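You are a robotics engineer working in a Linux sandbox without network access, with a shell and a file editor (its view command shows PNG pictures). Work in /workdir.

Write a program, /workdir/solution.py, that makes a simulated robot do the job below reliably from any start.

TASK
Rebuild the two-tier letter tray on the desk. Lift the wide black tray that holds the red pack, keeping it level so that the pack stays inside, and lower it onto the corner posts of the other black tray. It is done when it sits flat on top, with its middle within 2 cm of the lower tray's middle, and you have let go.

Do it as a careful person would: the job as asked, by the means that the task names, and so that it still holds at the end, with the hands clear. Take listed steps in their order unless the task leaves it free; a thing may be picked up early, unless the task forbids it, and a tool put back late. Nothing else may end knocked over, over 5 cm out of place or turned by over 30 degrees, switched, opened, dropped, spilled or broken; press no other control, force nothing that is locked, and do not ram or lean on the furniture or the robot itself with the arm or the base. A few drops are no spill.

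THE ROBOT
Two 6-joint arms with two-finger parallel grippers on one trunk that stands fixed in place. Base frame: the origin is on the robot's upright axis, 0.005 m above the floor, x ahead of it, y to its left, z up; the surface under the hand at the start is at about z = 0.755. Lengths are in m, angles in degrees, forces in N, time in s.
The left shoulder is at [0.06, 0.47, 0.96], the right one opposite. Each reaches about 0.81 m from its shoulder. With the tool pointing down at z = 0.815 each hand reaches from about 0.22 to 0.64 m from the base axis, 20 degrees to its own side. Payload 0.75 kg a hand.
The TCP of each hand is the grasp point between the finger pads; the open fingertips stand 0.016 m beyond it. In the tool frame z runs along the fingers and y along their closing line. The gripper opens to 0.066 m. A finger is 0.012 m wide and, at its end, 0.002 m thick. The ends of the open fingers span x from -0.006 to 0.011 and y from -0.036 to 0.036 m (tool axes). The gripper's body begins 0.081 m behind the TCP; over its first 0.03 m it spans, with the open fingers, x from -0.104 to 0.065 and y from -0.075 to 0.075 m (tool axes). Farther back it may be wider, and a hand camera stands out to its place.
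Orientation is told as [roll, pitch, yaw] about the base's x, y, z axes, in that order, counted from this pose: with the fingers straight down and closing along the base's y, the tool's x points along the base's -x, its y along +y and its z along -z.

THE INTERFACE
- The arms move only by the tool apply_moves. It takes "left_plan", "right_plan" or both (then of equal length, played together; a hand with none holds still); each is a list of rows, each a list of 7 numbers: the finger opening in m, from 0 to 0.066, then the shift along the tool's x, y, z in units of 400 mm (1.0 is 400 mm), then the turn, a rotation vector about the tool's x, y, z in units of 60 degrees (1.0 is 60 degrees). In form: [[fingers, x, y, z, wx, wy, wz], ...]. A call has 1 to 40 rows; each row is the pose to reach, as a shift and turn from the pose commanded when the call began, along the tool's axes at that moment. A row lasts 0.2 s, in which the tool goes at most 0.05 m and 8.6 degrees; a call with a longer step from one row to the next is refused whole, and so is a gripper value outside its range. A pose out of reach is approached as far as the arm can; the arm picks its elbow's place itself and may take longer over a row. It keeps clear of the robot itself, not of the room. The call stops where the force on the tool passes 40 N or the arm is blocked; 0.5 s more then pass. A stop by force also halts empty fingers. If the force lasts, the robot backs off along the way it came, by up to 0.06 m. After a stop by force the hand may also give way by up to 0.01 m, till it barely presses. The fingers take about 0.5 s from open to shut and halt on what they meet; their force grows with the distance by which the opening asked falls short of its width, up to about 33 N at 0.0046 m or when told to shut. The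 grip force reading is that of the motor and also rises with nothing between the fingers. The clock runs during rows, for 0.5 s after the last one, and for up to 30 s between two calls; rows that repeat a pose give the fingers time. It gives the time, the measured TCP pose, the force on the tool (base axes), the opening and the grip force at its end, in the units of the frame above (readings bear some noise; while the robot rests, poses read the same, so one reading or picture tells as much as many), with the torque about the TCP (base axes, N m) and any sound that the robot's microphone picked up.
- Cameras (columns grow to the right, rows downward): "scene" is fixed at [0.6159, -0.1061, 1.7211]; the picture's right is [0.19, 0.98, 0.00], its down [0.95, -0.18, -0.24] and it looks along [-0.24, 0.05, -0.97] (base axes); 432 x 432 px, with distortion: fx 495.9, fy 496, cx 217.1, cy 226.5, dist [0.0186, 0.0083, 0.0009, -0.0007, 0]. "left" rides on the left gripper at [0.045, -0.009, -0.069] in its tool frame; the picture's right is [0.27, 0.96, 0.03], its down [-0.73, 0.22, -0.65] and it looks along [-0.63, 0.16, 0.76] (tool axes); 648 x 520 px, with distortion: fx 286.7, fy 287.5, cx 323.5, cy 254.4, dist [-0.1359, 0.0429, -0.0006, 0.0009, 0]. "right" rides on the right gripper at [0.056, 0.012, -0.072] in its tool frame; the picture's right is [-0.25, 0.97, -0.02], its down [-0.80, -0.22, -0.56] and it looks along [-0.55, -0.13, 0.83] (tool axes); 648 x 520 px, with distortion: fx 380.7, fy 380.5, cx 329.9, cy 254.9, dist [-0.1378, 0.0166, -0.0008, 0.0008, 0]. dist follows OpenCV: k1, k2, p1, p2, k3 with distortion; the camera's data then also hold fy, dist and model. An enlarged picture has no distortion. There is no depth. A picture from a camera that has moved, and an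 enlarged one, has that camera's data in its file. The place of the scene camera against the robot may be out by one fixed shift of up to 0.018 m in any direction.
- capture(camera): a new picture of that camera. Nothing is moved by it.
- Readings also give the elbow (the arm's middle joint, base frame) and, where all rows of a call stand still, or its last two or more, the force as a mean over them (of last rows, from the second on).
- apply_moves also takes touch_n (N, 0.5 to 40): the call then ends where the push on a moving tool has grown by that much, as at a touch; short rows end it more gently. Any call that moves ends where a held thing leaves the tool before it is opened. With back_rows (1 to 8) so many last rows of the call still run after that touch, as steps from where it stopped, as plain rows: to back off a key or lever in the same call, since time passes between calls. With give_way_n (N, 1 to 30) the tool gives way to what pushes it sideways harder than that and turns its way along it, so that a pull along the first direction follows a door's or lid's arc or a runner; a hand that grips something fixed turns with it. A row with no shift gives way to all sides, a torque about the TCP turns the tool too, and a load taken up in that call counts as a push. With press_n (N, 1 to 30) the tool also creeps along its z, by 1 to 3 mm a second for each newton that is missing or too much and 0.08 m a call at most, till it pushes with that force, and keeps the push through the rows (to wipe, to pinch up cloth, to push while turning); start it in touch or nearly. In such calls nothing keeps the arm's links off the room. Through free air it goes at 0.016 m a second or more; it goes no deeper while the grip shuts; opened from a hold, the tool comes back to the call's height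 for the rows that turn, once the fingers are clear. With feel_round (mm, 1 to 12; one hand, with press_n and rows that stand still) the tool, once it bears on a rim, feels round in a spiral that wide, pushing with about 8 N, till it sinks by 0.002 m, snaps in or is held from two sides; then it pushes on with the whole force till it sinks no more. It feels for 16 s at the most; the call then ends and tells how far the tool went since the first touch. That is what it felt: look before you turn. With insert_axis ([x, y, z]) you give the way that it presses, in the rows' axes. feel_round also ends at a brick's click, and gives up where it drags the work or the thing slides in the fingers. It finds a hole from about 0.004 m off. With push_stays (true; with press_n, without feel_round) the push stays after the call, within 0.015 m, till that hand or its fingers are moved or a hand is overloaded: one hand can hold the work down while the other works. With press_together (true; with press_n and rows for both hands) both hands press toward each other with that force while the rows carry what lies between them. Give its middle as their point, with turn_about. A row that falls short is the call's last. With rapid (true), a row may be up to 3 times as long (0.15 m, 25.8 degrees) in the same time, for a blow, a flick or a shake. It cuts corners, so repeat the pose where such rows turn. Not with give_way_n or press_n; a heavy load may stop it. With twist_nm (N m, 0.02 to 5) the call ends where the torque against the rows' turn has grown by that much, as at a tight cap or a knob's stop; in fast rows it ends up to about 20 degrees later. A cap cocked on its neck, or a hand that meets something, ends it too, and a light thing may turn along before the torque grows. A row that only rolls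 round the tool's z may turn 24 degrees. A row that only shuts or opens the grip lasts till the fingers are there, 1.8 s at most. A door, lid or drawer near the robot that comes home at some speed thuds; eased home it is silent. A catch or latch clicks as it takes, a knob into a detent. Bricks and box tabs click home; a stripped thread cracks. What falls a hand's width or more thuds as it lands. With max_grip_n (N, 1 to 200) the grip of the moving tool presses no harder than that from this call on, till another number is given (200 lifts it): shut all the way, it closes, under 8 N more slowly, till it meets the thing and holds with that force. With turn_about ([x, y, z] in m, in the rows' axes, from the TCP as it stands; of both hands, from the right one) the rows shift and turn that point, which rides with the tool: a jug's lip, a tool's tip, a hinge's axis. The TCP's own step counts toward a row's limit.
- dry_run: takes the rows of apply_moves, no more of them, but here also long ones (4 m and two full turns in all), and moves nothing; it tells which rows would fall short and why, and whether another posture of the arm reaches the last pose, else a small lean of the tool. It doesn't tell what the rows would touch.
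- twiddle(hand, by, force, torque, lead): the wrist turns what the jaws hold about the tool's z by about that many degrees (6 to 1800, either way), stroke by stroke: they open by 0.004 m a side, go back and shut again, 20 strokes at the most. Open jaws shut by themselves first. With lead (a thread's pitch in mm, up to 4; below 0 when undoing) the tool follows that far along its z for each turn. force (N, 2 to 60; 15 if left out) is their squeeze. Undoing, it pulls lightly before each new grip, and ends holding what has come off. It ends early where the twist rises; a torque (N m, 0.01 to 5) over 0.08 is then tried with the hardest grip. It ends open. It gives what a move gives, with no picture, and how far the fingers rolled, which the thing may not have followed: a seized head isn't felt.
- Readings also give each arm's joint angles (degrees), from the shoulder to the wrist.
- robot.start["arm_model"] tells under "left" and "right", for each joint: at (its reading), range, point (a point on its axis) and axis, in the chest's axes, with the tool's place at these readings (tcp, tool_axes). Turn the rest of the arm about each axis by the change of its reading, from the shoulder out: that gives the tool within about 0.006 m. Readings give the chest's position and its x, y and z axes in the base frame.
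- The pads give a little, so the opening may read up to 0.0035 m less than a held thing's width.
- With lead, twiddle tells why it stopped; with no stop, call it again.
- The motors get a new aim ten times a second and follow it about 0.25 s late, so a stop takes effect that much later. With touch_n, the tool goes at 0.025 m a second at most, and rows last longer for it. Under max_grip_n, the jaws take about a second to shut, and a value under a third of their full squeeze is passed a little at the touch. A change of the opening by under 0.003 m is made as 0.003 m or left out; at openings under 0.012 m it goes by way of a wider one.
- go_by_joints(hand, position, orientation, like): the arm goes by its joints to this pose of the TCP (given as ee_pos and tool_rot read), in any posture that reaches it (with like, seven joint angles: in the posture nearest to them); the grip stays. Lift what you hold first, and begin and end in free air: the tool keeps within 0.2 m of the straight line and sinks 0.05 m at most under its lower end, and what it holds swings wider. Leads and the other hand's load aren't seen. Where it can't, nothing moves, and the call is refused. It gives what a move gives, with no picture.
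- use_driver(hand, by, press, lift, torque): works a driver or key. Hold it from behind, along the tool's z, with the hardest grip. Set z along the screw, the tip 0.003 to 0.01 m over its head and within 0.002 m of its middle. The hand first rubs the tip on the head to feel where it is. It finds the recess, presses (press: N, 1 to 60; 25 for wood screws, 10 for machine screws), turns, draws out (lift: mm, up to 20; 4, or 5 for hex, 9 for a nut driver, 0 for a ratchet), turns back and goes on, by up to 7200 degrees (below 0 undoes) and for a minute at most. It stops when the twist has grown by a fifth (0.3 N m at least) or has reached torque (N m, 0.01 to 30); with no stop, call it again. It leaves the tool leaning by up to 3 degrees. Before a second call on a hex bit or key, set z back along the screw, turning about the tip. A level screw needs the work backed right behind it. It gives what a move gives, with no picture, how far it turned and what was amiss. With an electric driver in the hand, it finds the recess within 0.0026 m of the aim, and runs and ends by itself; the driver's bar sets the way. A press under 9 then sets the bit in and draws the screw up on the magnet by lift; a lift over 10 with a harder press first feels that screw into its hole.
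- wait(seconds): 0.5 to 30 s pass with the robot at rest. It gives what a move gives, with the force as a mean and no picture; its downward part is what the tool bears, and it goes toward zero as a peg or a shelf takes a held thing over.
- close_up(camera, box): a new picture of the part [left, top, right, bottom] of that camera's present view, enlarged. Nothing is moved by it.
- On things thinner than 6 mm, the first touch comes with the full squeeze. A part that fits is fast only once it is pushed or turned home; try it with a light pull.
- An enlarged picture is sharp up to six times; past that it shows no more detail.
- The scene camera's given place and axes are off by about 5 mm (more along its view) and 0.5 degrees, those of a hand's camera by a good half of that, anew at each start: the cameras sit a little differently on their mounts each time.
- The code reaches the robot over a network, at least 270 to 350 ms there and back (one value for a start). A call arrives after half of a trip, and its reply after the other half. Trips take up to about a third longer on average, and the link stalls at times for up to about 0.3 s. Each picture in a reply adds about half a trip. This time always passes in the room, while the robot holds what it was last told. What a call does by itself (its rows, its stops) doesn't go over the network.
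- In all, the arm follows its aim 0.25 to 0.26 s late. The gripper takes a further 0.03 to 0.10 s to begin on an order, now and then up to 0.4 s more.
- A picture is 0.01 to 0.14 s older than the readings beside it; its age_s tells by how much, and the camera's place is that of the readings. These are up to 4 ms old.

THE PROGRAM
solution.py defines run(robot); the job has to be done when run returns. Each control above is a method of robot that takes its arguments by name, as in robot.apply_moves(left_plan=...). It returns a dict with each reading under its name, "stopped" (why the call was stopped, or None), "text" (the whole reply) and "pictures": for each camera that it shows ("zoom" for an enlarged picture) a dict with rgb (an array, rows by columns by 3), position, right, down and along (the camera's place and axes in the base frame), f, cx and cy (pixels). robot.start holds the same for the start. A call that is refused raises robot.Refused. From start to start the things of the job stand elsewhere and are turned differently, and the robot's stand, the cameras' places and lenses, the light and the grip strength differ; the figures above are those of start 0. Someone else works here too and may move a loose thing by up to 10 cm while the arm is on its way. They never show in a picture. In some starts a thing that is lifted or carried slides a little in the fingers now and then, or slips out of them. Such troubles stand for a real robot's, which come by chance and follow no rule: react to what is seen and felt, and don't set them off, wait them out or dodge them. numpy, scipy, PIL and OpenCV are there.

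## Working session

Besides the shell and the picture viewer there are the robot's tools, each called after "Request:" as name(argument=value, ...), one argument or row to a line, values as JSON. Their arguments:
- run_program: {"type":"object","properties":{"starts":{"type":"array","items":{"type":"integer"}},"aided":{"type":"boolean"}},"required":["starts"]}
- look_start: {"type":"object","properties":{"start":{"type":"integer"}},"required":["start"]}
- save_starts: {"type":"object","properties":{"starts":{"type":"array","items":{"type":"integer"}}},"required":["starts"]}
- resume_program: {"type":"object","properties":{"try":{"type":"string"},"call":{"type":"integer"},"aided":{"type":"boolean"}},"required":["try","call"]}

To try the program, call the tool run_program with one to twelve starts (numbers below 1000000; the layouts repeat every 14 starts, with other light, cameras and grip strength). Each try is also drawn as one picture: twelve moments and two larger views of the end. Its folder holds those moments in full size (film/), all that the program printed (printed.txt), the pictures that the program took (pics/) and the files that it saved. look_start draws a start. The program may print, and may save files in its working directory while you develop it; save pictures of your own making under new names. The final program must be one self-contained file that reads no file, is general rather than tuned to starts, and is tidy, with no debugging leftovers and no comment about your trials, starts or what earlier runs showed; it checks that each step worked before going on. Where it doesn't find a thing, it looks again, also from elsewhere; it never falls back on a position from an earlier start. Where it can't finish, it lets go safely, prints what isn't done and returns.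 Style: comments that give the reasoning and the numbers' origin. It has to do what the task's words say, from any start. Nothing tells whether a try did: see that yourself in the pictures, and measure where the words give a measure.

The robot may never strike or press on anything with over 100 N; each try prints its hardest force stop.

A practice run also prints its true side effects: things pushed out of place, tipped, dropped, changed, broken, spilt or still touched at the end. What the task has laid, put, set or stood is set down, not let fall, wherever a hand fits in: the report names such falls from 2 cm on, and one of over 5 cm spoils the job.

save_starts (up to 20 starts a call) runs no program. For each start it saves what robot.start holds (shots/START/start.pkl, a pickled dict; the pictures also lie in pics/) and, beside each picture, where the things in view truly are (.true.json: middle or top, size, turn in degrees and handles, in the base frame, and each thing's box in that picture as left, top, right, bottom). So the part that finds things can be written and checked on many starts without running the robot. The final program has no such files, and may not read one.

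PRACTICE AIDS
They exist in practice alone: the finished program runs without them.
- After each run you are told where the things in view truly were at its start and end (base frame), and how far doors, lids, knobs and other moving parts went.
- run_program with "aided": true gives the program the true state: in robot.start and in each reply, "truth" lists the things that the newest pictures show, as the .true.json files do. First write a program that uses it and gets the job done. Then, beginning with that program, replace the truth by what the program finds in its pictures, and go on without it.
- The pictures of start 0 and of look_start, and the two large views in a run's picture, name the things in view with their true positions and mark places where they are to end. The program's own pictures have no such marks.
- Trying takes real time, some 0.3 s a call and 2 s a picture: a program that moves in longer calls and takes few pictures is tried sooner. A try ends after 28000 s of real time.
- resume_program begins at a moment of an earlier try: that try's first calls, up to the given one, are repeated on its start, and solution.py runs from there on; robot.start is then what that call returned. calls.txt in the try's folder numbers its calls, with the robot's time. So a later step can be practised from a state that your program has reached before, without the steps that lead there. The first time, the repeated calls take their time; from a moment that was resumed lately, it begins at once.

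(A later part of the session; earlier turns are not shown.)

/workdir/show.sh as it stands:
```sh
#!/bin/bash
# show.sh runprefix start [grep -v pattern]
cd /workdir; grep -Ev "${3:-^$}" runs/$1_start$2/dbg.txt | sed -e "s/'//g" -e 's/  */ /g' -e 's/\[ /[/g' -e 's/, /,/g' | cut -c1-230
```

```bash
cd /workdir && cat dev/p5_job.py
```

```text
# ---------------------------------------------------------------------------
# Looking for the trays with the scene camera
# ---------------------------------------------------------------------------

DESK_Z = 0.76           # give or take 2 cm; the upper tray's fit tells the true height
ON_ITS_PLANE = spread_of(0.005, 1.5, 0.05, 0.0003)      # a tray that can only slide and turn
ON_THE_DESK = spread_of(0.012, 3, 0.4, 0.003)           # a rough guess at a known height


class Lookout:
    """The scene camera. It may be 2 cm off against the robot, but it is off alike for
    both trays, so it tells to a millimetre how they lie to each other."""

    def __init__(self, robot, arms):
        self.robot, self.arms = robot, arms
        self.camera = View(robot.start["pictures"]["scene"])

    def arm_solids(self, but=None):
        return [solid for arm in self.arms if arm is not but for solid in arm.solids(arm.joints())]

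    def overview(self):
        return View(self.robot.capture(camera="scene")["pictures"]["scene"], self.arm_solids())

    def close_up(self, point, radius):
        last = self.camera.size - 1
        half = min(radius * self.camera.pixels_per_m(point), last.min() / 2)
        middle = np.clip(self.camera.project(point), half, last - half)
        reply = self.robot.close_up(camera="scene",
                                    box=np.r_[middle - half, middle + half].tolist())
        return View(reply["pictures"]["zoom"], self.arm_solids())

    def whole_view(self, T, other=None):
        return self.close_up(carry(T, (0, 0, HEIGHT / 2)), 0.23).behind(other)

    def corner_views(self, T, other=None):
        """About five times enlarged: a wall's rim is then over 10 px wide."""
        return [self.close_up(point, 0.08).behind(other)
                for point in carry(T, 0.74 * CORNERS + (0, 0, HEIGHT / 2))]

    def in_sight(self, T, other=None):
        """The share of a tray's rim that nothing known hides."""
        view = self.camera.behind(other)
        view.blockers = view.blockers + self.arm_solids()
        return view.shows(carry(T, RIM_POINTS)).mean()

    def stayed(self, T, within, other=None):
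        """Whether a tray is still where it was seen, to within so much (m)."""
        fit = fit_tray([self.whole_view(T, other)], T, ON_ITS_PLANE)
        dbg("stayed", gap(T, fit.T) * 1000, fit, "sight %.2f" % self.in_sight(T, other))  # DBG
        return fit.score > FAIR and gap(T, fit.T) < within + 2 * min(fit.doubt, 0.003)

    def likeliest(self, places, spread, other=None):
        """Rough fits of a tray from places that lie close together, the best first."""
        view = self.close_up(places[0][:3, 3], 0.33).behind(other)
        fits = [fit_tray([view], T, spread) for T in places]
        poses = []
        for fit in sorted(fits, key=lambda fit: -fit.evidence):
            if fit.evidence > 0 and all(outline_gap(fit.T, T) > 0.01 for T in poses):
                poses.append(fit.T)
        return poses

    def measure(self, guess, other=None, desk=None):
        """The exact pose of a tray near a guess, whichever way round it lies. Given a
        pose on the desk, the model is held to that plane; else it might sink till its
        rim fits the smaller sheet inside the tray."""
        def fit(views, T, shift, turn):
            if desk is not None:
                standing = desk @ levelled(inv(desk) @ T, 0)
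                return fit_tray(views, standing, spread_of(shift, turn, 0.2, 0.0015), T)
            # A guess that leans is less sure of its lean.
            return fit_tray(views, T, spread_of(shift, turn, 0.8 + tilt_of(guess) / 4, 0.013))

        view = self.whole_view(guess, other)
        rough = [fit([view], guess @ about("z", turn), 0.01, 2) for turn in (0, 180)]
        dbg("rough", rough, best_of(rough).T)  # DBG
        if best_of(rough).score < FAIR:
            return Fit(guess)
        views = self.corner_views(best_of(rough).T, other)
        fine = [fit(views, start.T, 0.005, 1) for start in rough]
        dbg("fine", fine, best_of(fine).T)  # DBG
        return best_of(fine)

    def confirm(self, guesses, other=None, desk=None):
        """Measures at one guess after another till a fit is sure. The best pose, or None."""
        found = []
        for guess in guesses:
            fit = self.measure(guess, other, desk)
            if fit.score > GOOD and fit.doubt < 0.003:
                found.append(fit)
                if fit.score > SURE:
                    break
        return best_of(found).T if found else None


# ---------------------------------------------------------------------------
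# The job
# ---------------------------------------------------------------------------

ROUNDS = 10             # a slip or a moved tray costs one


class Job:
    def __init__(self, robot):
        readings = dict(robot.start)
        self.arms = [Arm(robot, readings, name) for name in ("left", "right")]
        self.lookout = Lookout(robot, self.arms)
        self.upper = self.lower = None      # the trays, as last seen
        self.pack = None                    # the pack's face, in the upper tray's frame
        self.grip = None                    # what carries the upper tray now

    # -- finding the trays ----------------------------------------------------

    def hand_views(self):
        """A picture from each hand in turn, from 0.35 m over its half of the desk."""
        for arm in self.arms if self.grip is None else ():
            inward = -np.sign(arm.shoulder[1])
            arm.swing(pose(arm.shoulder, (0, 0, 40 * inward)) @ pose((0.33, 0, 0.15))
                      @ FINGERS_DOWN)
            view = arm.look(self.lookout.arm_solids(but=arm))
            self.park(arm)
            yield view

    def search(self, desk_z, wanted, other=None):
        """Guesses at a tray on the desk, from an ever wider search: what the scene camera
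        hints at, then places round those, then places round what the hands see."""
        def hints(view):
            guesses = tray_guesses(view.behind(other), desk_z, paper=other is not None)
            return [T for T in guesses if self.lookout.in_sight(T, other) > 0.35 and wanted(view, T)]

        first = hints(self.lookout.overview())
        yield from first[:3]
        later = (T for view in self.hand_views() for T in hints(view)[:1])
        for T in itertools.chain(first[:2], later):
            spread = spread_of(0.012, 3, 0.5) if self.upper is None else ON_THE_DESK
            yield from self.lookout.likeliest(scattered(T, 0.025, 5, 30), spread, other)[:2]

    def fallen(self):
        """Guesses at the upper tray where it was let go or lost, maybe on the lower one."""
        view, places = self.lookout.overview(), scattered(self.upper, 0.02, 6, 24)
        for height in (0, HEIGHT / 2, HEIGHT):
            places += [T @ about("z", turn) for T in tray_guesses(view, self.lower[2, 3] + height)
                       for turn in (0, 180)]
        places = [at_rest(self.lower, T) for T in places if gap(T, self.upper) < 0.25]
        poses = self.lookout.likeliest(places, spread_of(0.012, 4, 4, 0.008))
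        return [T for T in poses[:8] if holds_pack(view, T)][:3]

    def find_upper(self):
        if self.lower is None:
            guesses = self.search(DESK_Z, holds_pack)
        else:
            guesses = itertools.chain(self.fallen(), self.search(self.lower[2, 3], holds_pack))
        upper = self.lookout.confirm(guesses)
        if upper is None:
            raise Trouble("the tray with the red pack is not to be seen")
        self.upper, self.pack = upper, find_pack(self.lookout.whole_view(upper), upper)

    def find_lower(self):
        """Measures the lower tray at its last place, or else searches for it."""
        def wanted(_, T):
            if self.lower is None:
                return norm(T[:2, 3] - self.upper[:2, 3]) > 1.8 * HALF_WIDTH
            return norm(T[:2, 3] - self.lower[:2, 3]) < 0.15       # nobody moves it farther

        lower = None
        if self.lower is not None:
            fit = fit_tray(self.lookout.corner_views(self.lower, self.upper), self.lower,
                           ON_ITS_PLANE)
            dbg("lower", gap(fit.T, self.lower) * 1000, fit, "sight %.2f" % self.lookout.in_sight(self.lower, self.upper))  # DBG
            if fit.score > GOOD and fit.doubt < 0.001:
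                lower = fit.T
        if lower is None:
            desk = self.upper if self.lower is None else self.lower
            guesses = self.search(desk[2, 3], wanted, self.upper)
            lower = self.lookout.confirm(guesses, self.upper, desk)
            if lower is None or abs(lower[2, 3] - desk[2, 3]) > CLEARANCE / 2:
                raise Trouble("the lower tray is not to be seen")
        self.lower = lower

    def lower_covered(self):
        return self.lookout.in_sight(self.lower, self.upper) < 0.25

    def lower_sticks_out(self):
        """Whether the lower tray shows beside the upper one, which ought to cover it."""
        places = [T for T in scattered(self.lower, 0.05, 6, 80)
                  if self.lookout.in_sight(T, self.upper) > 0.2]
        poses = self.lookout.likeliest([self.lower] + places, ON_THE_DESK, self.upper)
        found = self.lookout.confirm(poses[:2], self.upper, self.lower)
        dbg("sticks out?", found)  # DBG
        return found is not None and outline_gap(found, self.lower) > 0.015

    def survey(self):
        """Finds both trays, with the hands out of the way. A lower tray that the upper
        one rests on is measured later, when that has been lifted."""
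        self.find_upper()
        if self.lower is None or misfit(self.lower, self.upper)[:, 2].max() < -HEIGHT / 2:
            self.find_lower()

    def track(self, exact=False):
        """Measures the held tray, and from it how it sits in the hand."""
        grip = self.grip
        self.check_hold(grip.arm)
        expected, tcp = grip.tray(), grip.arm.as_seen(grip.arm.tcp())
        spread = spread_of(0.003, 2.5, pivot=tcp[:3, 3] - expected[:3, 3])
        view = self.lookout.whole_view(expected)
        fit = fit_tray([view], expected, spread)
        dbg("track", step_to(expected, fit.T) * MM, fit, fit.T)  # DBG
        if fit.support < 0.9 or fit.score < GOOD:
            # In a slip the wall slides down between the pads and turns about them.
            pads, small = pose(grip.hanging[:3, 3]), view.shrunk(2)
            slips = [expected @ pads @ pose(turn=(grip.side * dip, nod, 0))
                     @ raised(inv(pads), -slide) for dip, nod, slide in
                     itertools.product((-4, 4, 12, 20), (-9, 0, 9), (0, 0.018, 0.036))]
            wide = spread_of(0.008, 4, pivot=tcp[:3, 3] - expected[:3, 3])
            slipped = best_of(fit_tray([small], T, wide) for T in slips).T
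            other = fit_tray([view], slipped, wide)
            dbg("slip?", step_to(expected, other.T) * MM, other, other.T)  # DBG
            if other.evidence > 1.1 * max(fit.evidence, 0):
                fit, expected, spread = other, other.T, wide
            exact = True
        if exact or gap(expected, fit.T) > 0.006:
            fit = fit_tray(self.lookout.corner_views(fit.T), expected, spread, fit.T)
            dbg("exact", step_to(expected, fit.T) * MM, fit, fit.T)  # DBG
        if fit.score < FAIR:
            raise Trouble("the held tray is not seen where the hand is")
        self.upper, grip.hanging = fit.T, inv(fit.T) @ tcp
        # With the TCP under 6 mm below the rim, the pads have only a strip of the wall left.
        turned = norm(step_to(grip.standing, grip.hanging)[3:])
        if grip.hanging[2, 3] > HEIGHT - 0.006 or turned > 16:
            raise Trouble("the tray has slid too far in the fingers")

    def upper_stayed(self):
        """Whether the upper tray is where it was last seen. A held one is measured anew."""
        before = self.upper
        if self.grip is not None:
            self.track(exact=True)
        elif not self.lookout.stayed(self.upper, 0.005):
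            raise Trouble("the upper tray is no longer where it was")
        return norm(carry(before, CORNERS) - carry(self.upper, CORNERS)).max() < 0.005

    # -- taking hold and letting go -------------------------------------------

    def park(self, arm):
        """Draws a hand back to 0.2 m from its shoulder, where it hides least of the desk."""
        desk = np.array(list(itertools.product(np.arange(0.25, 0.75, 0.03),
                                               np.arange(-0.55, 0.5, 0.03), [DESK_Z])))
        outward, eye = np.sign(arm.shoulder[1]), self.lookout.camera.eye
        places = [pose(arm.shoulder, (0, 0, outward * angle)) @ pose((0.2, 0, 0.1)) @ FINGERS_DOWN
                  for angle in (0, 25, 50)]
        arm.opening = WIDE_OPEN
        arm.swing(min(places, key=lambda T: hidden(eye, desk, arm.solids(arm.solve(T)[0])).sum()))

    def sight(self, grip):
        """Ties a hand to the scene camera's frame by looking at the upper tray with it.
        The two may disagree by 25 mm, and the hand may point 9 degrees off its reading."""
        arm, room = grip.arm, FreeRoom(self.upper, self.lower)
        for T in viewpoints(grip, self.upper, room, self.grip is not None)[:8:2]:
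            arm.swing(arm.as_read(T))
            view, tcp = arm.look(self.lookout.arm_solids(but=arm)), arm.as_seen(arm.tcp())
            if not self.upper_stayed():
                continue
            spread = spread_of(0.015, 4, pivot=tcp[:3, 3] - self.upper[:3, 3])
            steps = np.random.default_rng(0).multivariate_normal(np.zeros(6), spread, 6)
            small = view.shrunk(3)
            rough = best_of(fit_tray([small], self.upper, spread, nudged(self.upper, step))
                            for step in [np.zeros(6), *steps])
            fit = fit_tray([view], self.upper, spread, rough.T)
            true = self.upper @ inv(fit.T) @ tcp
            shift = arm.tcp()[:3, 3] - true[:3, 3]
            dbg("sight", arm.name, step_to(true, arm.tcp()) * MM, fit)  # DBG
            if fit.score > GOOD and fit.doubt < 0.005 and norm(shift) < 0.045:
                arm.shift, arm.skew = shift, inv(arm.tcp()) @ pose(shift) @ true
                return
        raise Trouble(f"the {arm.name} hand's camera does not show the tray where it was")

    def choose_grip(self):
        """The first grip of the best plan, planned again once the hand's skew is known."""
        sighted = None
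        for _ in range(3):
            grip = plan_carry(self.arms, self.upper, self.lower, self.pack, liked=sighted)[0][0]
            dbg("grip", grip)  # DBG
            if grip.posture() == sighted:
                break
            self.sight(grip)
            sighted = grip.posture()
        return grip

    def take(self, grip):
        """Brings the fingers down astride the wall and shuts them."""
        arm = grip.arm
        arm.opening = ASTRIDE
        for _ in range(3):
            over, at = (arm.as_read(self.upper @ raised(grip.standing, z)) for z in (0.065, 0))
            arm.glide([raised(over, 0.02), over])
            arm.settle(over)
            if self.upper_stayed():
                break
        arm.glide([at], 0.01)
        arm.settle(at)
        dbg("at wall", step_to(at, arm.tcp()) * MM)  # DBG
        if norm(arm.tcp()[:3, 3] - at[:3, 3]) > 0.008:
            raise Trouble("the fingers did not get down beside the wall")
        arm.set_fingers(0)
        self.check_hold(arm)
        if not self.lookout.stayed(self.upper, 0.02):
            raise Trouble("the tray is not where the fingers were aimed")

    def check_hold(self, arm):
        if not 0.0015 < arm.width() < 0.01:
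            raise Trouble(f"the {arm.name} fingers are {arm.width() * 1000:.1f} mm apart, "
                          "which is not the wall's thickness")

    def let_go(self, arm):
        """Opens, and leaves straight up along the wall."""
        arm.set_fingers(ASTRIDE)
        clear = pose(0.06 * self.upper[:3, 2]) @ arm.tcp()
        arm.glide([clear, raised(clear, 0.04)], 0.012)
        self.park(arm)

    def back_off(self):
        """After trouble: puts down what is held, where it is, and withdraws both hands."""
        carrier = self.grip.arm if self.grip else None
        for arm in sorted(self.arms, key=lambda arm: arm is carrier):
            if arm is carrier:
                with contextlib.suppress(Trouble):
                    self.put_down()
                self.grip = None
            for _ in range(3):
                with contextlib.suppress(Trouble):
                    (self.park if arm.opening == WIDE_OPEN else self.let_go)(arm)
                    break

    # -- carrying -------------------------------------------------------------

    def move_tray(self, poses, pace):
        self.grip.arm.glide([self.grip.tcp_for(T) for T in poses], pace)

    def put_down(self):
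        self.upper = self.grip.tray()
        self.check_hold(self.grip.arm)
        with contextlib.suppress(Trouble):
            self.track()
        self.upper = at_rest(self.lower, self.upper)
        dbg("put down", self.upper)  # DBG
        self.move_tray([self.upper], 0.005)

    def advance(self, poses):
        """Moves the tray at carrying height, and levels it again if it has dipped."""
        for _ in range(4):
            self.move_tray(poses, 0.012)
            self.track()
            if (carry(self.upper, CORNERS)[:, 2] > poses[-1][2, 3] - CLEARANCE / 2).all():
                return
            poses = poses[-1:]
        raise Trouble("the tray does not stay level in the hand")

    def aloft(self):
        """Level and at carrying height, over where the upper tray is."""
        return levelled(self.upper, self.lower[2, 3] + HEIGHT + CLEARANCE)

    def lift(self):
        """Lifts the tray just clear, to see how it hangs, then to carrying height."""
        self.move_tray([raised(self.upper, 0.004), raised(self.upper, 0.025)], 0.005)
        self.track()
        self.advance([self.aloft()])

    def hand_over(self, planned, poses):
        """The other hand takes the tray, at the lean that suits the rest of the route."""
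        self.track(exact=True)
        self.sight(planned)
        grip = min((g for g in all_grips(self.arms, self.pack) if g.posture() == planned.posture()),
                   key=lambda g: g.cost + strain(g.arm, g.tcp_for(poses)).max())
        self.take(grip)
        giver, self.grip = self.grip.arm, grip
        # The taker first leans against the sag that the weight will bring.
        self.move_tray([raised(self.upper, 0.004)], 0.005)
        self.let_go(giver)
        self.track(exact=True)
        self.advance([self.aloft()])

    def locate_lower(self):
        """Measures the lower tray past the held one, drawing that aside if need be."""
        for _ in range(6):
            if not self.lower_covered():
                with contextlib.suppress(Trouble):
                    return self.find_lower()
            # Along the desk toward the hand's own side, keeping off what stands behind.
            aside = pose((-0.008, 0.045 * np.sign(self.grip.arm.shoulder[1]), 0))
            self.advance([aside @ self.aloft()])
        raise Trouble("the lower tray is not seen past the held one")

    def travel(self):
        """Carries the tray in short stages, so that a slip is seen before the tray has
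        dragged far. False if the lower tray is seen to have moved on the way."""
        legs = plan_carry(self.arms, self.upper, self.lower, self.pack, held=self.grip)
        dbg("legs", [(g, len(p), len(stages(p))) for g, p in legs])  # DBG
        for grip, poses in legs:
            if grip is not self.grip:
                self.hand_over(grip, poses)
            for stage in stages(poses):
                self.advance(stage)
                if not (self.lower_covered() or self.lookout.stayed(self.lower, 0.002, self.upper)):
                    return False
        return True

    def carry_over(self):
        for attempt in range(6):
            self.locate_lower()
            # A strip of some other black thing may pass for a tray, so that is heeded once.
            if self.travel() and (attempt or not self.lower_sticks_out()):
                return
        raise Trouble("the lower tray does not stay in its place")

    def lower_onto(self):
        """Lowers the tray in steps, lining it up anew after each, till it rests. The
        walls that bear it are 4.6 mm thick, which is all that it may be off sideways."""
        self.track(exact=True)
        height = 0.014
        for _ in range(16):
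            seat = seat_on(self.lower, self.upper)
            self.move_tray([seat @ pose((0, 0, height))], 0.003)
            self.track(exact=True)
            off = misfit(self.lower, self.upper)
            along, across = abs(off[:, :2]).max(0)
            dbg("height", height * 1000, "along", off[:2, 0] * 1000, "across", off[::2, 1] * 1000, "above", off[:, 2] * 1000)  # DBG
            if height > 0.01:
                height = 0.006
            elif height > 0:
                if across < 0.002 and along < 0.004:
                    height = -0.002
            elif across > 0.003 or along > 0.006:
                height = 0.006
            elif off[:, 2].mean() > 0.004 and height > -0.005:
                height -= 0.002
            else:
                return
        raise Trouble("the tray could not be lined up with the lower one")

    # -- the whole ------------------------------------------------------------

    def seated(self, within):
        """Whether the upper tray lies flat on top, no corner off by more than within. The
        camera tells a corner's height to 5 mm; one that has missed its wall sinks by 40."""
        off = misfit(self.lower, self.upper)
        dbg("SEATED? along", off[:2, 0] * 1000, "across", off[::2, 1] * 1000, "above", off[:, 2] * 1000)  # DBG
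        return abs(off[:, 2]).max() < 0.010 and norm(off[:, :2]).max() < within

    def stack(self):
        grip = self.choose_grip()
        self.take(grip)
        self.grip = grip
        self.lift()
        self.carry_over()
        self.lower_onto()
        arm, self.grip = self.grip.arm, None
        self.let_go(arm)

    def do(self):
        """Looks, and stacks the trays till they are seen stacked. Returns what is left undone."""
        self.back_off()
        for left in range(ROUNDS, -1, -1):
            try:
                self.survey()
                # While rounds are left, a tray that is askew is set again more neatly.
                if self.seated(0.010 if left > 2 else 0.018):
                    return None if self.pack is not None else "the pack is not seen in the tray"
                undone = "the upper tray does not sit flat on the lower one"
                if left:
                    self.stack()
            except Trouble as trouble:
                undone = f"the trays are not seen stacked: {trouble}"
                print(f"Backing off: {trouble}.")
                dbg("TROUBLE", trouble)  # DBG
                self.back_off()
        return undone


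def run(robot):
    undone = Job(robot).do()
    print(f"Not done: {undone}." if undone else "Done: the trays are stacked, the pack inside.")
```

```bash
cd /workdir && ls runs | tail -14; for s in 113 103; do echo "=== $s"; ./show.sh 018 $s '^(track|exact|rough|\[| )' | head -70; done; cat dev/exp_drop.py; cat dev/devtail.py
```

```text
017_start203
017_start205
017_start209
017_start210
018_start103
018_start112
018_start113
018_start117
018_start118
018_start122
018_start123
018_start127
018_start131
018_start201
=== 113
4 7s rough [<s1.00 d1.4 q1.79 e123>,<s0.86 d1.9 q1.38 e78>] @(564 -316 790 2.6 0.1)
8 7s fine [<s0.99 d0.3 q1.71 e271>,<s0.79 d0.5 q1.17 e125>] @(565 -315 789 2.6 0.3)
11 7s rough [<s0.80 d1.1 q1.26 e67>,<s1.00 d0.9 q1.54 e102>] @(472 -24 788 -177.1 0.3)
15 7s fine [<s0.81 d0.4 q1.28 e167>,<s0.95 d0.3 q1.50 e235>] @(473 -24 787 -176.9 0.3)
15 7s SEATED? along [77.2 75.3] across [-297.1 -294.5] above [-60.1 -60.1 -60.3 -60.3]
15 7s grip right/1/0/9/30
18 21s stayed 0.5 <s1.00 d0.4 q1.80 e116> sight 0.87
18 21s sight right [11.7 -12.9 -6.0 -0.5 1.8 -0.2] <s0.94 d0.7 q1.62 e97>
18 21s grip right/1/0/9/30
22 29s stayed 0.5 <s1.00 d0.4 q1.84 e85> sight 0.61
25 35s at wall [-0.4 -0.4 0.1 -0.1 -0.1 0.2]
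27 37s stayed 1.6 <s1.00 d0.4 q1.85 e84> sight 0.60
29 40s track [0.5 -1.3 2.0 -0.3 0.0 -0.0] <s1.00 d2.1 q1.82 e83> @(559 -316 804 2.2 1.5)
31 44s track [0.1 0.1 0.3 0.1 0.0 -0.1] <s1.00 d2.0 q1.85 e84> @(557 -317 868 2.0 0.7)
35 44s lower 0.0 <s0.93 d0.2 q1.41 e162> sight 0.77
35 44s legs [(right/1/0/9/30,25,17)]
37 49s track [0.1 0.5 0.1 0.2 0.1 -0.0] <s0.95 d2.0 q1.72 e84> @(527 -316 877 2.2 0.2)
38 49s stayed 0.7 <s1.00 d0.4 q1.62 e80> sight 0.70
40 53s track [-0.1 0.4 -0.4 0.1 0.1 0.0] <s0.95 d1.7 q1.66 e82> @(468 -316 877 2.2 0.3)
41 53s stayed 0.7 <s1.00 d0.4 q1.61 e80> sight 0.74
43 57s track [0.0 -0.7 0.6 -0.2 -0.2 -0.1] <s0.97 d1.6 q1.61 e81> @(451 -297 877 15.0 0.5)
44 57s stayed 0.7 <s1.00 d0.4 q1.63 e75> sight 0.71
46 60s track [0.4 -1.2 1.4 -0.3 -0.3 -0.0] <s0.97 d1.5 q1.68 e96> @(454 -269 878 32.4 0.6)
47 60s stayed 0.7 <s1.00 d0.4 q1.63 e78> sight 0.72
49 65s track [-0.2 -0.9 -9.4 1.0 1.7 0.3] <s1.00 d1.6 q1.72 e113> @(457 -242 866 50.5 1.8)
50 65s stayed 0.7 <s1.00 d0.5 q1.65 e68> sight 0.63
52 69s track [0.5 -1.0 -0.1 -0.2 -0.1 -0.0] <s0.96 d1.0 q1.72 e131> @(459 -211 876 68.1 0.3)
53 69s stayed 0.7 <s1.00 d0.5 q1.68 e69> sight 0.62
55 73s track [1.1 -2.4 0.9 -0.3 -0.2 -0.1] <s0.97 d1.1 q1.73 e135> @(462 -183 876 85.9 0.5)
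56 73s stayed 0.6 <s1.00 d0.5 q1.69 e69> sight 0.63
58 77s track [1.3 -2.3 0.3 -0.6 -0.8 -0.1] <s0.97 d1.3 q1.67 e110> @(463 -154 875 103.6 1.1)
59 77s stayed 0.7 <s1.00 d0.5 q1.69 e70> sight 0.63
61 80s track [0.4 -1.2 -0.1 -0.2 -0.2 -0.1] <s0.99 d1.3 q1.58 e99> @(464 -140 878 112.3 0.6)
62 80s stayed 0.6 <s1.00 d0.5 q1.69 e65> sight 0.59
64 83s track [0.2 -1.5 -0.3 -0.4 -0.0 -0.0] <s1.00 d1.4 q1.65 e104> @(466 -125 875 121.1 0.2)
65 83s stayed 0.6 <s1.00 d0.5 q1.70 e57> sight 0.53
67 86s track [0.4 -1.2 -0.2 -0.3 -0.2 0.0] <s1.00 d1.4 q1.72 e106> @(466 -111 876 129.9 0.1)
68 86s stayed 0.5 <s1.00 d0.5 q1.72 e49> sight 0.45
70 89s track [0.1 -1.2 -0.6 -0.4 -0.4 0.0] <s1.00 d1.3 q1.75 e117> @(467 -97 875 138.8 0.3)
71 89s stayed 0.4 <s1.00 d0.6 q1.74 e41> sight 0.37
73 92s track [-0.3 -1.3 -7.5 -1.0 -0.2 0.0] <s1.00 d1.3 q1.66 e104> @(470 -83 867 147.6 1.1)
74 92s stayed 0.5 <s1.00 d0.6 q1.73 e39> sight 0.35
76 96s track [-0.0 -0.9 -0.6 -0.1 -0.2 -0.1] <s1.00 d1.3 q1.67 e105> @(470 -68 875 156.3 0.5)
77 96s stayed 0.7 <s1.00 d0.6 q1.77 e35> sight 0.31
79 99s track [-0.0 -1.4 -0.8 -0.2 0.3 -0.1] <s0.98 d1.4 q1.60 e85> @(470 -53 875 165.5 0.2)
80 99s stayed 0.6 <s1.00 d0.7 q1.83 e29> sight 0.28
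82 102s track [-0.1 -0.8 -0.6 -0.2 -0.4 0.0] <s0.98 d1.3 q1.65 e89> @(472 -40 874 174.1 0.5)
84 104s track [-0.5 -0.3 -1.7 -0.2 0.1 0.1] <s0.98 d1.3 q1.42 e69> @(472 -24 873 -176.8 0.4)
85 104s stayed 0.5 <s1.00 d0.8 q1.90 e26> sight 0.26
87 104s rough [<s1.00 d1.9 q1.89 e26>,<s0.00 dinf q0.00 e-1>] @(472 -24 787 -177.0 0.3)
91 104s fine [<s1.00 d1.7 q1.90 e66>,<s0.00 dinf q0.00 e-1>] @(473 -24 787 -176.9 0.3)
91 104s sticks out? @(473 -24 787 -176.9 0.3)
92 104s track [0.0 -0.0 -0.0 -0.0 0.0 0.0] <s0.98 d1.3 q1.46 e72> @(472 -24 873 -176.7 0.4)
96 104s exact [0.2 0.5 -1.1 0.1 -0.0 -0.1] <s0.93 d0.3 q1.35 e151> @(472 -24 872 -176.8 0.4)
98 116s track [-0.4 -0.5 0.6 0.0 -0.0 0.0] <s0.97 d1.3 q1.42 e68> @(472 -23 863 -176.5 0.2)
102 116s exact [-0.2 -0.0 -0.5 0.0 -0.0 -0.0] <s0.92 d0.3 q1.36 e152> @(472 -22 862 -176.6 0.1)
102 116s height 14.0 along [-0.5 1.0] across [-0.4 -2.4] above [14.3 15.0 14.3 15.1]
104 121s track [4.1 -2.0 4.1 -0.7 0.1 -0.0] <s0.97 d1.4 q1.48 e75> @(477 -24 858 -177.0 1.0)
108 121s exact [0.1 -0.3 0.3 0.0 -0.0 0.0] <s0.87 d0.3 q1.39 e145> @(473 -23 854 -176.9 0.3)
108 121s height 6.0 along [-0.5 -0.4] across [-0.7 -0.7] above [5.7 6.2 7.1 7.5]
110 126s track [2.5 -0.1 1.5 -0.2 0.1 0.1] <s0.98 d1.5 q1.56 e74> @(476 -24 847 -177.0 0.3)
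114 126s exact [2.9 -0.4 2.0 -0.2 0.5 0.2] <s0.82 d0.3 q1.38 e144> @(477 -25 848 -176.9 0.4)
114 126s height -2.0 along [-4.0 -3.8] across [1.1 0.8] above [1.4 1.5 -0.5 -0.4]
120 141s rough [<s0.93 d1.1 q1.49 e106>,<s0.61 d1.5 q1.17 e63>] @(476 -25 848 -177.0 0.5)
124 141s fine [<s0.86 d0.3 q1.35 e210>,<s0.58 d0.4 q1.10 e129>] @(477 -24 847 -176.9 0.5)
125 141s rough [<s0.65 d2.2 q1.06 e44>,<s0.84 d2.9 q1.10 e48>] @(478 -14 811 2.7 4.8)
129 141s fine [<s0.46 d0.6 q0.79 e25>,<s0.69 d0.6 q1.04 e99>] @(479 -15 823 2.5 6.6)
130 141s rough [<s0.70 d1.8 q1.03 e40>,<s0.76 d2.5 q1.23 e62>] @(479 -15 823 2.5 6.9)
134 141s fine [<s0.54 d0.6 q0.85 e44>,<s0.65 d0.6 q1.03 e94>] @(479 -15 822 2.5 7.1)
136 141s rough [<s0.75 d1.6 q1.02 e44>,<s0.73 d1.6 q1.00 e38>] @(450 -4 799 -177.0 0.3)
=== 103
4 7s rough [<s1.00 d1.5 q1.68 e125>,<s0.75 d1.8 q1.20 e62>] @(482 -257 811 0.7 0.2)
8 7s fine [<s0.91 d0.4 q1.67 e281>,<s0.63 d0.6 q0.98 e82>] @(483 -257 813 0.7 0.5)
11 7s rough [<s0.83 d0.9 q1.32 e85>,<s0.68 d1.1 q0.97 e38>] @(462 80 813 -179.3 0.4)
15 7s fine [<s0.96 d0.3 q1.48 e261>,<s0.70 d0.4 q1.01 e105>] @(462 80 812 -179.2 0.5)
15 7s SEATED? along [16.0 15.7] across [-338.2 -337.7] above [-59.6 -57.8 -59.2 -57.3]
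15 7s grip right/1/0/9/30
18 22s stayed 0.5 <s0.96 d0.4 q1.57 e93> sight 0.82
18 22s sight right [-14.2 10.4 -10.6 4.2 2.6 -7.2] <s0.95 d0.8 q1.53 e57>
18 22s grip right/1/0/9/30
23 32s stayed 0.6 <s0.96 d0.4 q1.60 e74> sight 0.66
25 36s at wall [0.5 0.1 1.1 0.3 -0.1 -0.0]
27 38s stayed 2.2 <s0.96 d0.4 q1.59 e72> sight 0.65
29 41s track [1.7 1.2 -0.6 0.0 -0.6 0.8] <s1.00 d2.3 q1.63 e74> @(478 -258 827 0.9 0.7)
30 44s TROUBLE the right arm was stopped: stopped in row 6 (right hand): the held thing left the tool; the commanded pose is now the measured one
37 55s rough [<s1.00 d1.6 q1.71 e125>,<s0.74 d1.9 q1.23 e63>] @(478 -256 811 0.7 0.2)
41 55s fine [<s0.94 d0.4 q1.66 e282>,<s0.62 d0.6 q0.98 e81>] @(478 -256 812 0.7 0.4)
46 55s lower 0.0 <s0.95 d0.2 q1.49 e267> sight 1.00
46 55s SEATED? along [11.7 11.3] across [-337.4 -336.8] above [-60.4 -58.4 -58.9 -57.0]
46 55s grip right/1/0/9/30
49 71s stayed 0.5 <s1.00 d0.4 q1.66 e103> sight 0.82
49 71s sight right [-13.0 10.8 -9.6 3.9 2.9 -7.4] <s0.97 d0.5 q1.64 e98>
49 71s grip right/1/0/9/30
52 78s stayed 0.6 <s0.98 d0.4 q1.62 e75> sight 0.66
56 86s at wall [0.5 0.3 -0.6 -0.1 0.1 -0.0]
58 87s stayed 3.7 <s0.94 d0.4 q1.59 e73> sight 0.64
60 91s track [0.5 1.3 1.5 -0.8 -0.4 0.4] <s1.00 d2.3 q1.64 e76> @(475 -256 831 0.7 1.3)
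62 94s track [-1.4 -0.2 0.5 0.1 -0.1 -0.6] <s0.96 d2.2 q1.59 e66> @(471 -257 898 -0.3 0.5)
66 94s lower 0.0 <s0.95 d0.2 q1.43 e220> sight 0.94
66 94s legs [(right/1/0/9/30,22,15),(left/-1/0/-9/30,4,2)]
68 100s track [0.4 0.3 -1.1 0.3 -0.2 -0.0] <s0.96 d2.4 q1.60 e72> @(455 -223 904 -0.6 1.2)
69 100s stayed 0.7 <s0.80 d0.4 q1.29 e63> sight 0.84
71 103s track [-0.5 1.1 -0.7 0.4 -0.3 -0.1] <s1.00 d3.0 q1.61 e72> @(429 -171 904 5.7 1.0)
72 103s stayed 1.0 <s0.78 d0.5 q1.24 e42> sight 0.64
74 108s track [1.0 1.5 0.6 -0.7 0.5 0.6] <s1.00 d3.7 q1.74 e77> @(432 -171 894 30.9 1.3)
75 108s stayed 1.1 <s0.80 d0.5 q1.30 e52> sight 0.74
77 113s track [0.6 1.5 -1.2 -2.0 1.8 0.3] <s1.00 d2.5 q1.80 e88> @(432 -169 901 56.1 2.7)
78 113s stayed 1.1 <s0.82 d0.5 q1.33 e53> sight 0.72
80 117s track [-0.7 1.4 -2.5 -2.1 1.2 0.4] <s1.00 d1.7 q1.75 e98> @(431 -171 899 80.3 2.0)
81 117s stayed 1.1 <s0.78 d0.5 q1.30 e48> sight 0.68
83 122s track [-1.7 0.4 -3.9 -1.2 1.0 0.2] <s0.94 d1.7 q1.68 e90> @(429 -172 898 104.9 1.5)
84 122s stayed 1.2 <s0.87 d0.5 q1.32 e56> sight 0.77
86 126s track [-2.1 -0.1 -3.6 -1.4 1.9 0.1] <s0.92 d1.6 q1.63 e86> @(428 -173 896 129.5 2.6)
87 126s stayed 1.2 <s0.86 d0.4 q1.31 e61> sight 0.83
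89 130s track [-1.8 1.0 -1.4 -0.6 1.2 0.1] <s1.00 d1.6 q1.72 e93> @(428 -172 899 142.6 1.2)
90 130s stayed 1.1 <s0.86 d0.4 q1.31 e63> sight 0.84
92 133s track [-1.3 1.1 -2.1 -1.1 0.6 -0.1] <s0.95 d1.7 q1.63 e85> @(430 -172 897 154.4 1.2)
93 133s stayed 1.2 <s0.85 d0.4 q1.31 e62> sight 0.84
95 137s track [-1.0 1.2 -2.3 -0.8 0.7 -0.0] <s0.97 d1.6 q1.69 e90> @(431 -171 898 166.3 1.2)
96 137s stayed 1.1 <s0.83 d0.4 q1.31 e58> sight 0.79
98 140s track [-0.7 1.5 -1.2 -0.4 0.8 -0.1] <s0.94 d1.6 q1.63 e83> @(429 -171 898 179.2 1.0)
99 140s stayed 1.1 <s0.84 d0.5 q1.33 e53> sight 0.71
101 143s track [0.3 0.2 -0.1 -0.4 -0.0 -0.1] <s0.98 d1.6 q1.76 e96> @(434 -141 899 -179.2 0.4)
102 143s stayed 1.1 <s0.86 d0.5 q1.31 e45> sight 0.64
104 146s track [0.8 0.5 0.4 0.1 -0.1 -0.1] <s0.95 d1.6 q1.74 e94> @(440 -104 899 -179.3 0.4)
105 146s stayed 0.9 <s0.89 d0.5 q1.27 e38> sight 0.55
107 149s track [0.0 -0.1 0.7 0.1 -0.0 -0.1] <s0.97 d1.6 q1.74 e93> @(444 -67 901 -179.0 0.3)
108 149s stayed 0.9 <s0.87 d0.5 q1.30 e35> sight 0.48
110 152s track [1.1 0.2 -1.0 -0.2 -0.4 -0.3] <s0.97 d1.6 q1.73 e93> @(448 -29 898 -179.7 0.4)
111 152s stayed 0.9 <s0.85 d0.6 q1.32 e31> sight 0.41
112 152s track [0.0 -0.1 -0.0 -0.0 0.0 0.0] <s0.97 d1.6 q1.75 e95> @(448 -29 898 -179.7 0.4)
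116 152s exact [0.6 0.3 -1.6 0.1 -0.2 0.1] <s0.91 d0.4 q1.46 e175> @(449 -29 897 -179.6 0.5)
119 163s track [-0.6 -0.3 0.5 -0.4 0.1 -0.1] <s0.97 d1.6 q1.74 e94> @(448 -29 897 -179.6 0.6)
123 163s exact [-0.2 -0.2 -0.6 -0.4 -0.0 0.0] <s0.92 d0.4 q1.47 e180> @(449 -29 896 -179.5 0.7)
123 163s sight left [-10.7 5.7 -15.6 3.3 -3.7 -1.9] <s0.95 d0.9 q1.34 e65>
125 169s track [-0.4 -0.1 0.6 -0.2 0.1 -0.1] <s0.98 d1.6 q1.72 e80> @(448 -29 897 -179.6 0.8)
129 169s exact [-0.1 -0.1 -0.2 -0.1 0.0 0.0] <s0.91 d0.4 q1.47 e175> @(449 -29 896 -179.5 0.8)
130 174s at wall [-1.4 -1.3 -0.1 -0.2 0.1 -0.1]
132 176s stayed 1.3 <s0.96 d0.5 q1.69 e64> sight 0.54
137 190s track [3.1 0.3 -3.6 1.5 -0.4 0.8] <s0.97 d1.8 q1.71 e101> @(449 -28 887 -179.0 1.9)
141 190s exact [2.9 -0.3 -1.6 1.8 -0.0 0.8] <s0.91 d0.4 q1.62 e243> @(450 -29 889 -178.9 2.2)


_mt=Job.move_tray; _st={}
def _move(self,poses,pace):
    if 'rng' not in _st:
        _st['rng']=np.random.default_rng(int(abs(self.lookout.camera.eye.sum())*1e5)+SEED); _st['n']=0
    _mt(self,poses,pace)
    if pace==0.012 and _st['n']<NDROP and _st['rng'].random()<PDROP and _st.get('travel'):
        _st['n']+=1; arm=self.grip.arm
        dbg('INJECT DROP',poses[-1],'lower',self.lower)
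        arm.set_fingers(0.014); arm.set_fingers(0)
Job.move_tray=_move
_tv=Job.travel
def _travel(self):
    _st['travel']=True
    try: return _tv(self)
    finally: _st['travel']=False
Job.travel=_travel


import pickle as _pickle, traceback as _tb
class _Rec:
    def __init__(s, robot):
        s._r = robot; s.start = robot.start; s.Refused = robot.Refused; s.log = [("start", {}, robot.start)]; s.t=0; s.tr={}; s.shown={}
    def __getattr__(s, n):
        def f(**kw):
            o = getattr(s._r, n)(**kw); s.t=o.get('time_s',s.t)
            for t in o.get('truth',[]):
                if 'tray' in t['name']: s.tr[t['name'][0]]=(*[round(c*1000) for c in t['centre']],round(t['yaw']),t['tilt'])
            k=dict(o); k['pictures']={c:{**p,'rgb':None} for c,p in o['pictures'].items()}
            s.log.append((n, kw, k)); return o
        return f
np.set_printoptions(precision=1,suppress=True,linewidth=200,floatmode='fixed',sign=' ')
MM=np.array([1000,1000,1000,1,1,1])
Fit.__repr__=lambda f:'<s%.2f d%.1f q%.2f e%.0f>'%(f.support,f.doubt*1e3,f.score,f.evidence)
Grip.__repr__=lambda g:'%s/%d/%d/%d/%.0f'%(g.arm.name,g.side,g.facing,g.lean,1000*(HEIGHT-g.standing[2,3]))
def _f(x):
    if isinstance(x,float): return '%.1f'%x
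    if isinstance(x,np.ndarray) and x.shape==(4,4): return '@(%.0f %.0f %.0f %.1f %.1f)'%(*(1000*carry(x,(0,0,.03))),yaw_of(x),tilt_of(x))
    return str(x)
_lines=[]; _fits=[]
def dbg(*a):
    ch={k:v for k,v in _R.tr.items() if _R.shown.get(k)!=v}; _R.shown.update(ch)
    _lines.append('%d %.0fs '%(len(_R.log)-1,_R.t)+' '.join(_f(x) for x in a)+(' | %s'%ch if ch else ''))
_ft=fit_tray
def fit_tray(views,*a,**k):
    f=_ft(views,*a,**k)
    _fits.append((len(_R.log)-1,[(v.idx,v.size[0],v.blockers) for v in views],a,k,f.T,f.support,f.score)); return f
_vi=View.__init__
def _vinit(s,*a):
    _vi(s,*a); s.idx=len(_R.log)-1
View.__init__=_vinit
_run=run
def run(robot):
    global _R
    _R=_Rec(robot)
    try: _run(_R)
    except Exception: dbg(_tb.format_exc()); raise
    finally:
        dbg('END')
        open('dbg.txt','w').write('\n'.join(_lines)+'\n'); _pickle.dump((_R.log,_fits),open('log.pkl','wb'))
```

```bash
cd /workdir && ./show.sh 018 113 | tail -n +70; for s in 103 112 117 118 122 123 127 131 201; do echo "=== $s"; ./show.sh 018 $s | tail -7; done
```

```text
136 141s rough [<s0.75 d1.6 q1.02 e44>,<s0.73 d1.6 q1.00 e38>] @(450 -4 799 -177.0 0.3)
140 141s fine [<s0.70 d0.4 q0.93 e77>,<s0.60 d0.4 q0.99 e87>] @(449 -25 845 2.9 0.3)
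141 141s rough [<s0.46 d1.7 q0.60 e-15>,<s0.54 d1.5 q0.67 e-5>] @(332 -10 797 2.9 0.5)
142 141s rough [<s0.77 d2.1 q0.96 e33>,<s0.95 d1.0 q1.31 e89>] @(476 -24 847 -177.0 0.4)
146 141s fine [<s0.53 d1.0 q0.98 e79>,<s0.85 d0.3 q1.37 e215>] @(477 -24 847 -176.9 0.4)
148 141s rough [<s0.77 d1.6 q1.04 e46>,<s0.75 d1.7 q1.04 e42>] @(450 -4 799 -177.1 0.5)
152 141s fine [<s0.71 d0.4 q0.93 e75>,<s0.60 d0.4 q0.98 e85>] @(449 -25 845 2.9 0.3)
153 141s rough [<s0.98 d1.2 q1.37 e80>,<s0.74 d1.4 q1.05 e48>] @(476 -24 847 -177.0 0.3)
157 141s fine [<s0.90 d0.3 q1.38 e181>,<s0.52 d1.3 q0.93 e65>] @(474 -24 846 -177.0 0.1)
163 183s rough [<s0.40 d3.0 q0.67 e-4>,<s0.44 d2.9 q0.66 e-4>] @(520 -40 792 92.9 0.3)
168 193s rough [<s0.77 d1.5 q1.05 e47>,<s0.98 d1.2 q1.44 e87>] @(476 -24 847 -177.0 0.4)
172 193s fine [<s0.61 d0.6 q0.81 e28>,<s0.85 d0.3 q1.35 e174>] @(477 -24 848 -176.9 0.5)
173 193s rough [<s0.84 d2.2 q1.04 e42>,<s0.74 d1.5 q0.94 e32>] @(477 -34 802 3.1 0.7)
177 193s fine [<s0.65 d0.6 q0.94 e70>,<s0.63 d0.4 q1.09 e124>] @(469 -8 741 -176.9 1.1)
178 193s SEATED? along [-3.9 -3.6] across [0.9 0.5] above [0.9 1.3 -1.3 -0.9]
178 193s END
=== 103
223 246s rough [<s0.56 d1.6 q0.72 e3>,<s0.44 d1.6 q0.54 e-22>] @(667 84 807 0.7 0.5)
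224 246s rough [<s0.55 d1.5 q0.71 e2>,<s0.41 d1.7 q0.54 e-23>] @(665 113 811 0.4 0.7)
229 286s rough [<s0.84 d1.4 q1.01 e42>,<s0.72 d1.7 q0.91 e29>] @(465 113 806 0.7 0.2)
233 286s fine [<s0.84 d0.4 q0.93 e75>,<s0.71 d0.6 q0.91 e69>] @(466 112 806 0.7 1.0)
234 286s rough [<s0.59 d1.6 q0.82 e17>,<s0.45 d1.9 q0.72 e3>] @(466 66 805 0.8 0.1)
239 302s SEATED? along [-0.1 -0.3] across [0.1 0.4] above [1.5 1.3 0.8 0.6]
239 302s END
=== 112
89 109s track [-0.2 -1.9 1.6 0.0 -0.2 -0.1] <s0.94 d1.6 q1.44 e76> @(462 54 850 -84.1 0.3)
93 109s exact [-0.2 -0.3 -0.9 -0.1 0.2 -0.1] <s0.91 d0.3 q1.56 e230> @(462 56 848 -84.1 0.2)
93 109s height -2.0 along [-0.5 -0.7] across [0.5 0.7] above [-0.1 0.1 0.2 0.4]
99 125s rough [<s0.96 d1.3 q1.37 e88>,<s0.78 d1.7 q1.18 e63>] @(463 55 849 -84.1 0.6)
103 125s fine [<s0.90 d0.3 q1.41 e230>,<s0.56 d0.4 q0.92 e69>] @(462 56 847 -84.1 0.2)
104 125s SEATED? along [-0.8 -0.8] across [0.6 0.6] above [-1.6 -1.2 -0.2 0.2]
104 125s END
=== 117
156 201s slip? [-0.3 -0.2 0.6 -0.2 0.7 0.1] <s0.86 d1.3 q1.35 e80> @(452 95 867 -179.1 0.5)
160 201s exact [0.1 0.3 -0.8 0.5 0.4 0.0] <s0.94 d0.2 q1.63 e297> @(453 95 865 -179.1 0.5)
160 201s height -2.0 along [-1.8 -1.3] across [1.6 0.9] above [0.2 1.1 -0.2 0.7]
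166 218s rough [<s0.87 d1.2 q1.35 e88>,<s0.90 d1.3 q1.13 e57>] @(453 95 867 -179.0 0.6)
170 218s fine [<s0.93 d0.3 q1.57 e285>,<s0.87 d0.3 q1.23 e169>] @(453 95 865 -179.1 0.5)
171 218s SEATED? along [-1.8 -1.3] across [1.6 0.9] above [0.1 0.9 -0.1 0.6]
171 218s END
=== 118
91 106s track [-0.1 -0.6 -0.3 -0.1 -0.2 -0.1] <s1.00 d1.8 q1.75 e109> @(507 53 845 84.5 0.5)
95 106s exact [0.1 -0.2 0.0 -0.2 0.0 -0.1] <s1.00 d0.4 q1.81 e266> @(508 53 845 84.5 0.2)
95 106s height -2.0 along [0.8 -0.4] across [-0.8 0.8] above [0.4 1.1 0.3 1.0]
101 119s rough [<s1.00 d1.6 q1.80 e135>,<s0.71 d1.8 q1.27 e70>] @(507 52 844 84.5 0.4)
105 119s fine [<s1.00 d0.3 q1.83 e304>,<s0.68 d0.4 q1.15 e126>] @(507 53 844 84.5 0.1)
106 119s SEATED? along [0.5 -0.8] across [-0.6 1.3] above [0.2 -0.2 0.3 -0.1]
106 119s END
=== 122
155 186s track [-0.9 0.8 1.3 0.4 -0.9 0.1] <s1.00 d2.0 q1.63 e90> @(438 123 861 -1.5 0.9)
159 186s exact [-0.9 0.5 1.2 0.3 -0.3 0.0] <s0.95 d0.4 q1.64 e211> @(438 123 861 -1.6 0.4)
159 186s height -2.0 along [-1.5 -0.0] across [2.6 0.7] above [2.6 1.6 0.8 -0.2]
165 197s rough [<s1.00 d1.6 q1.64 e117>,<s0.78 d2.0 q1.30 e71>] @(439 122 861 -1.7 0.4)
169 197s fine [<s0.92 d0.3 q1.64 e258>,<s0.64 d0.5 q0.99 e80>] @(439 122 861 -1.7 0.2)
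170 197s SEATED? along [-0.9 0.1] across [2.0 0.6] above [-0.0 0.0 1.0 1.0]
170 197s END
=== 123
97 104s track [0.3 -1.9 3.3 -1.1 -0.0 -0.1] <s0.99 d1.1 q1.53 e99> @(523 252 850 -6.1 1.1)
101 104s exact [-0.1 -0.3 0.2 -0.1 0.0 -0.1] <s0.94 d0.2 q1.58 e255> @(522 253 847 -6.1 0.2)
101 104s height -2.0 along [0.2 -0.8] across [-0.8 0.5] above [0.5 0.8 0.1 0.4]
107 115s rough [<s0.99 d1.1 q1.56 e114>,<s0.69 d1.5 q1.06 e50>] @(523 252 849 -6.0 0.7)
111 115s fine [<s0.98 d0.2 q1.53 e265>,<s0.62 d0.4 q0.89 e61>] @(522 253 846 -6.1 0.1)
112 115s SEATED? along [0.2 -0.7] across [-0.8 0.4] above [-0.2 -0.6 0.0 -0.3]
112 115s END
=== 127
105 138s track [-0.3 0.0 -0.9 -0.5 0.2 0.3] <s1.00 d1.6 q1.73 e90> @(484 -31 850 -176.8 0.6)
109 138s exact [-0.7 -0.2 -0.5 -0.2 0.2 0.3] <s1.00 d0.3 q1.70 e225> @(484 -31 851 -176.7 0.8)
109 138s height -2.0 along [0.0 1.3] across [0.3 -1.5] above [0.3 0.1 0.3 0.1]
115 154s rough [<s1.00 d1.4 q1.75 e124>,<s0.72 d2.0 q1.27 e69>] @(484 -31 851 -176.8 0.3)
119 154s fine [<s1.00 d0.3 q1.71 e292>,<s0.62 d0.5 q1.06 e108>] @(484 -31 851 -176.7 0.8)
120 154s SEATED? along [0.0 1.3] across [0.3 -1.5] above [0.3 0.2 0.3 0.2]
120 154s END
=== 131
142 179s track [-0.4 0.2 -1.1 0.2 0.0 -0.2] <s0.98 d2.0 q1.76 e96> @(436 86 867 -178.7 0.6)
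146 179s exact [-0.5 0.1 0.5 0.1 0.9 -0.3] <s0.96 d0.4 q1.61 e209> @(436 86 868 -178.8 1.4)
146 179s height -2.0 along [-0.4 -1.1] across [0.5 1.5] above [4.1 3.6 0.8 0.3]
152 194s rough [<s0.97 d1.4 q1.77 e127>,<s0.70 d2.2 q1.23 e65>] @(436 86 866 -178.7 0.6)
156 194s fine [<s0.96 d0.3 q1.60 e253>,<s0.63 d0.6 q1.03 e92>] @(436 85 866 -178.8 1.0)
157 194s SEATED? along [-0.9 -1.5] across [1.0 1.8] above [0.7 0.2 -0.4 -1.0]
157 194s END
=== 201
181 209s rough [<s0.56 d1.7 q0.73 e4>,<s0.58 d1.8 q0.74 e5>] @(398 113 804 -88.9 0.2)
182 209s rough [<s0.51 d2.3 q0.71 e1>,<s0.72 d1.8 q0.83 e16>] @(381 144 762 -88.7 1.0)
184 209s rough [<s0.55 d1.8 q0.81 e14>,<s0.46 d2.5 q0.67 e-4>] @(398 113 804 -88.9 0.1)
185 209s rough [<s0.56 d2.4 q0.79 e11>,<s0.49 d2.3 q0.71 e2>] @(397 133 804 -89.1 0.9)
194 254s rough [<s0.64 d2.1 q0.82 e15>,<s0.59 d3.1 q0.77 e9>] @(500 149 752 -89.1 1.2)
195 254s SEATED? along [-0.0 1.1] across [1.1 -0.4] above [-1.4 -2.2 -2.1 -2.9]
195 254s END
```

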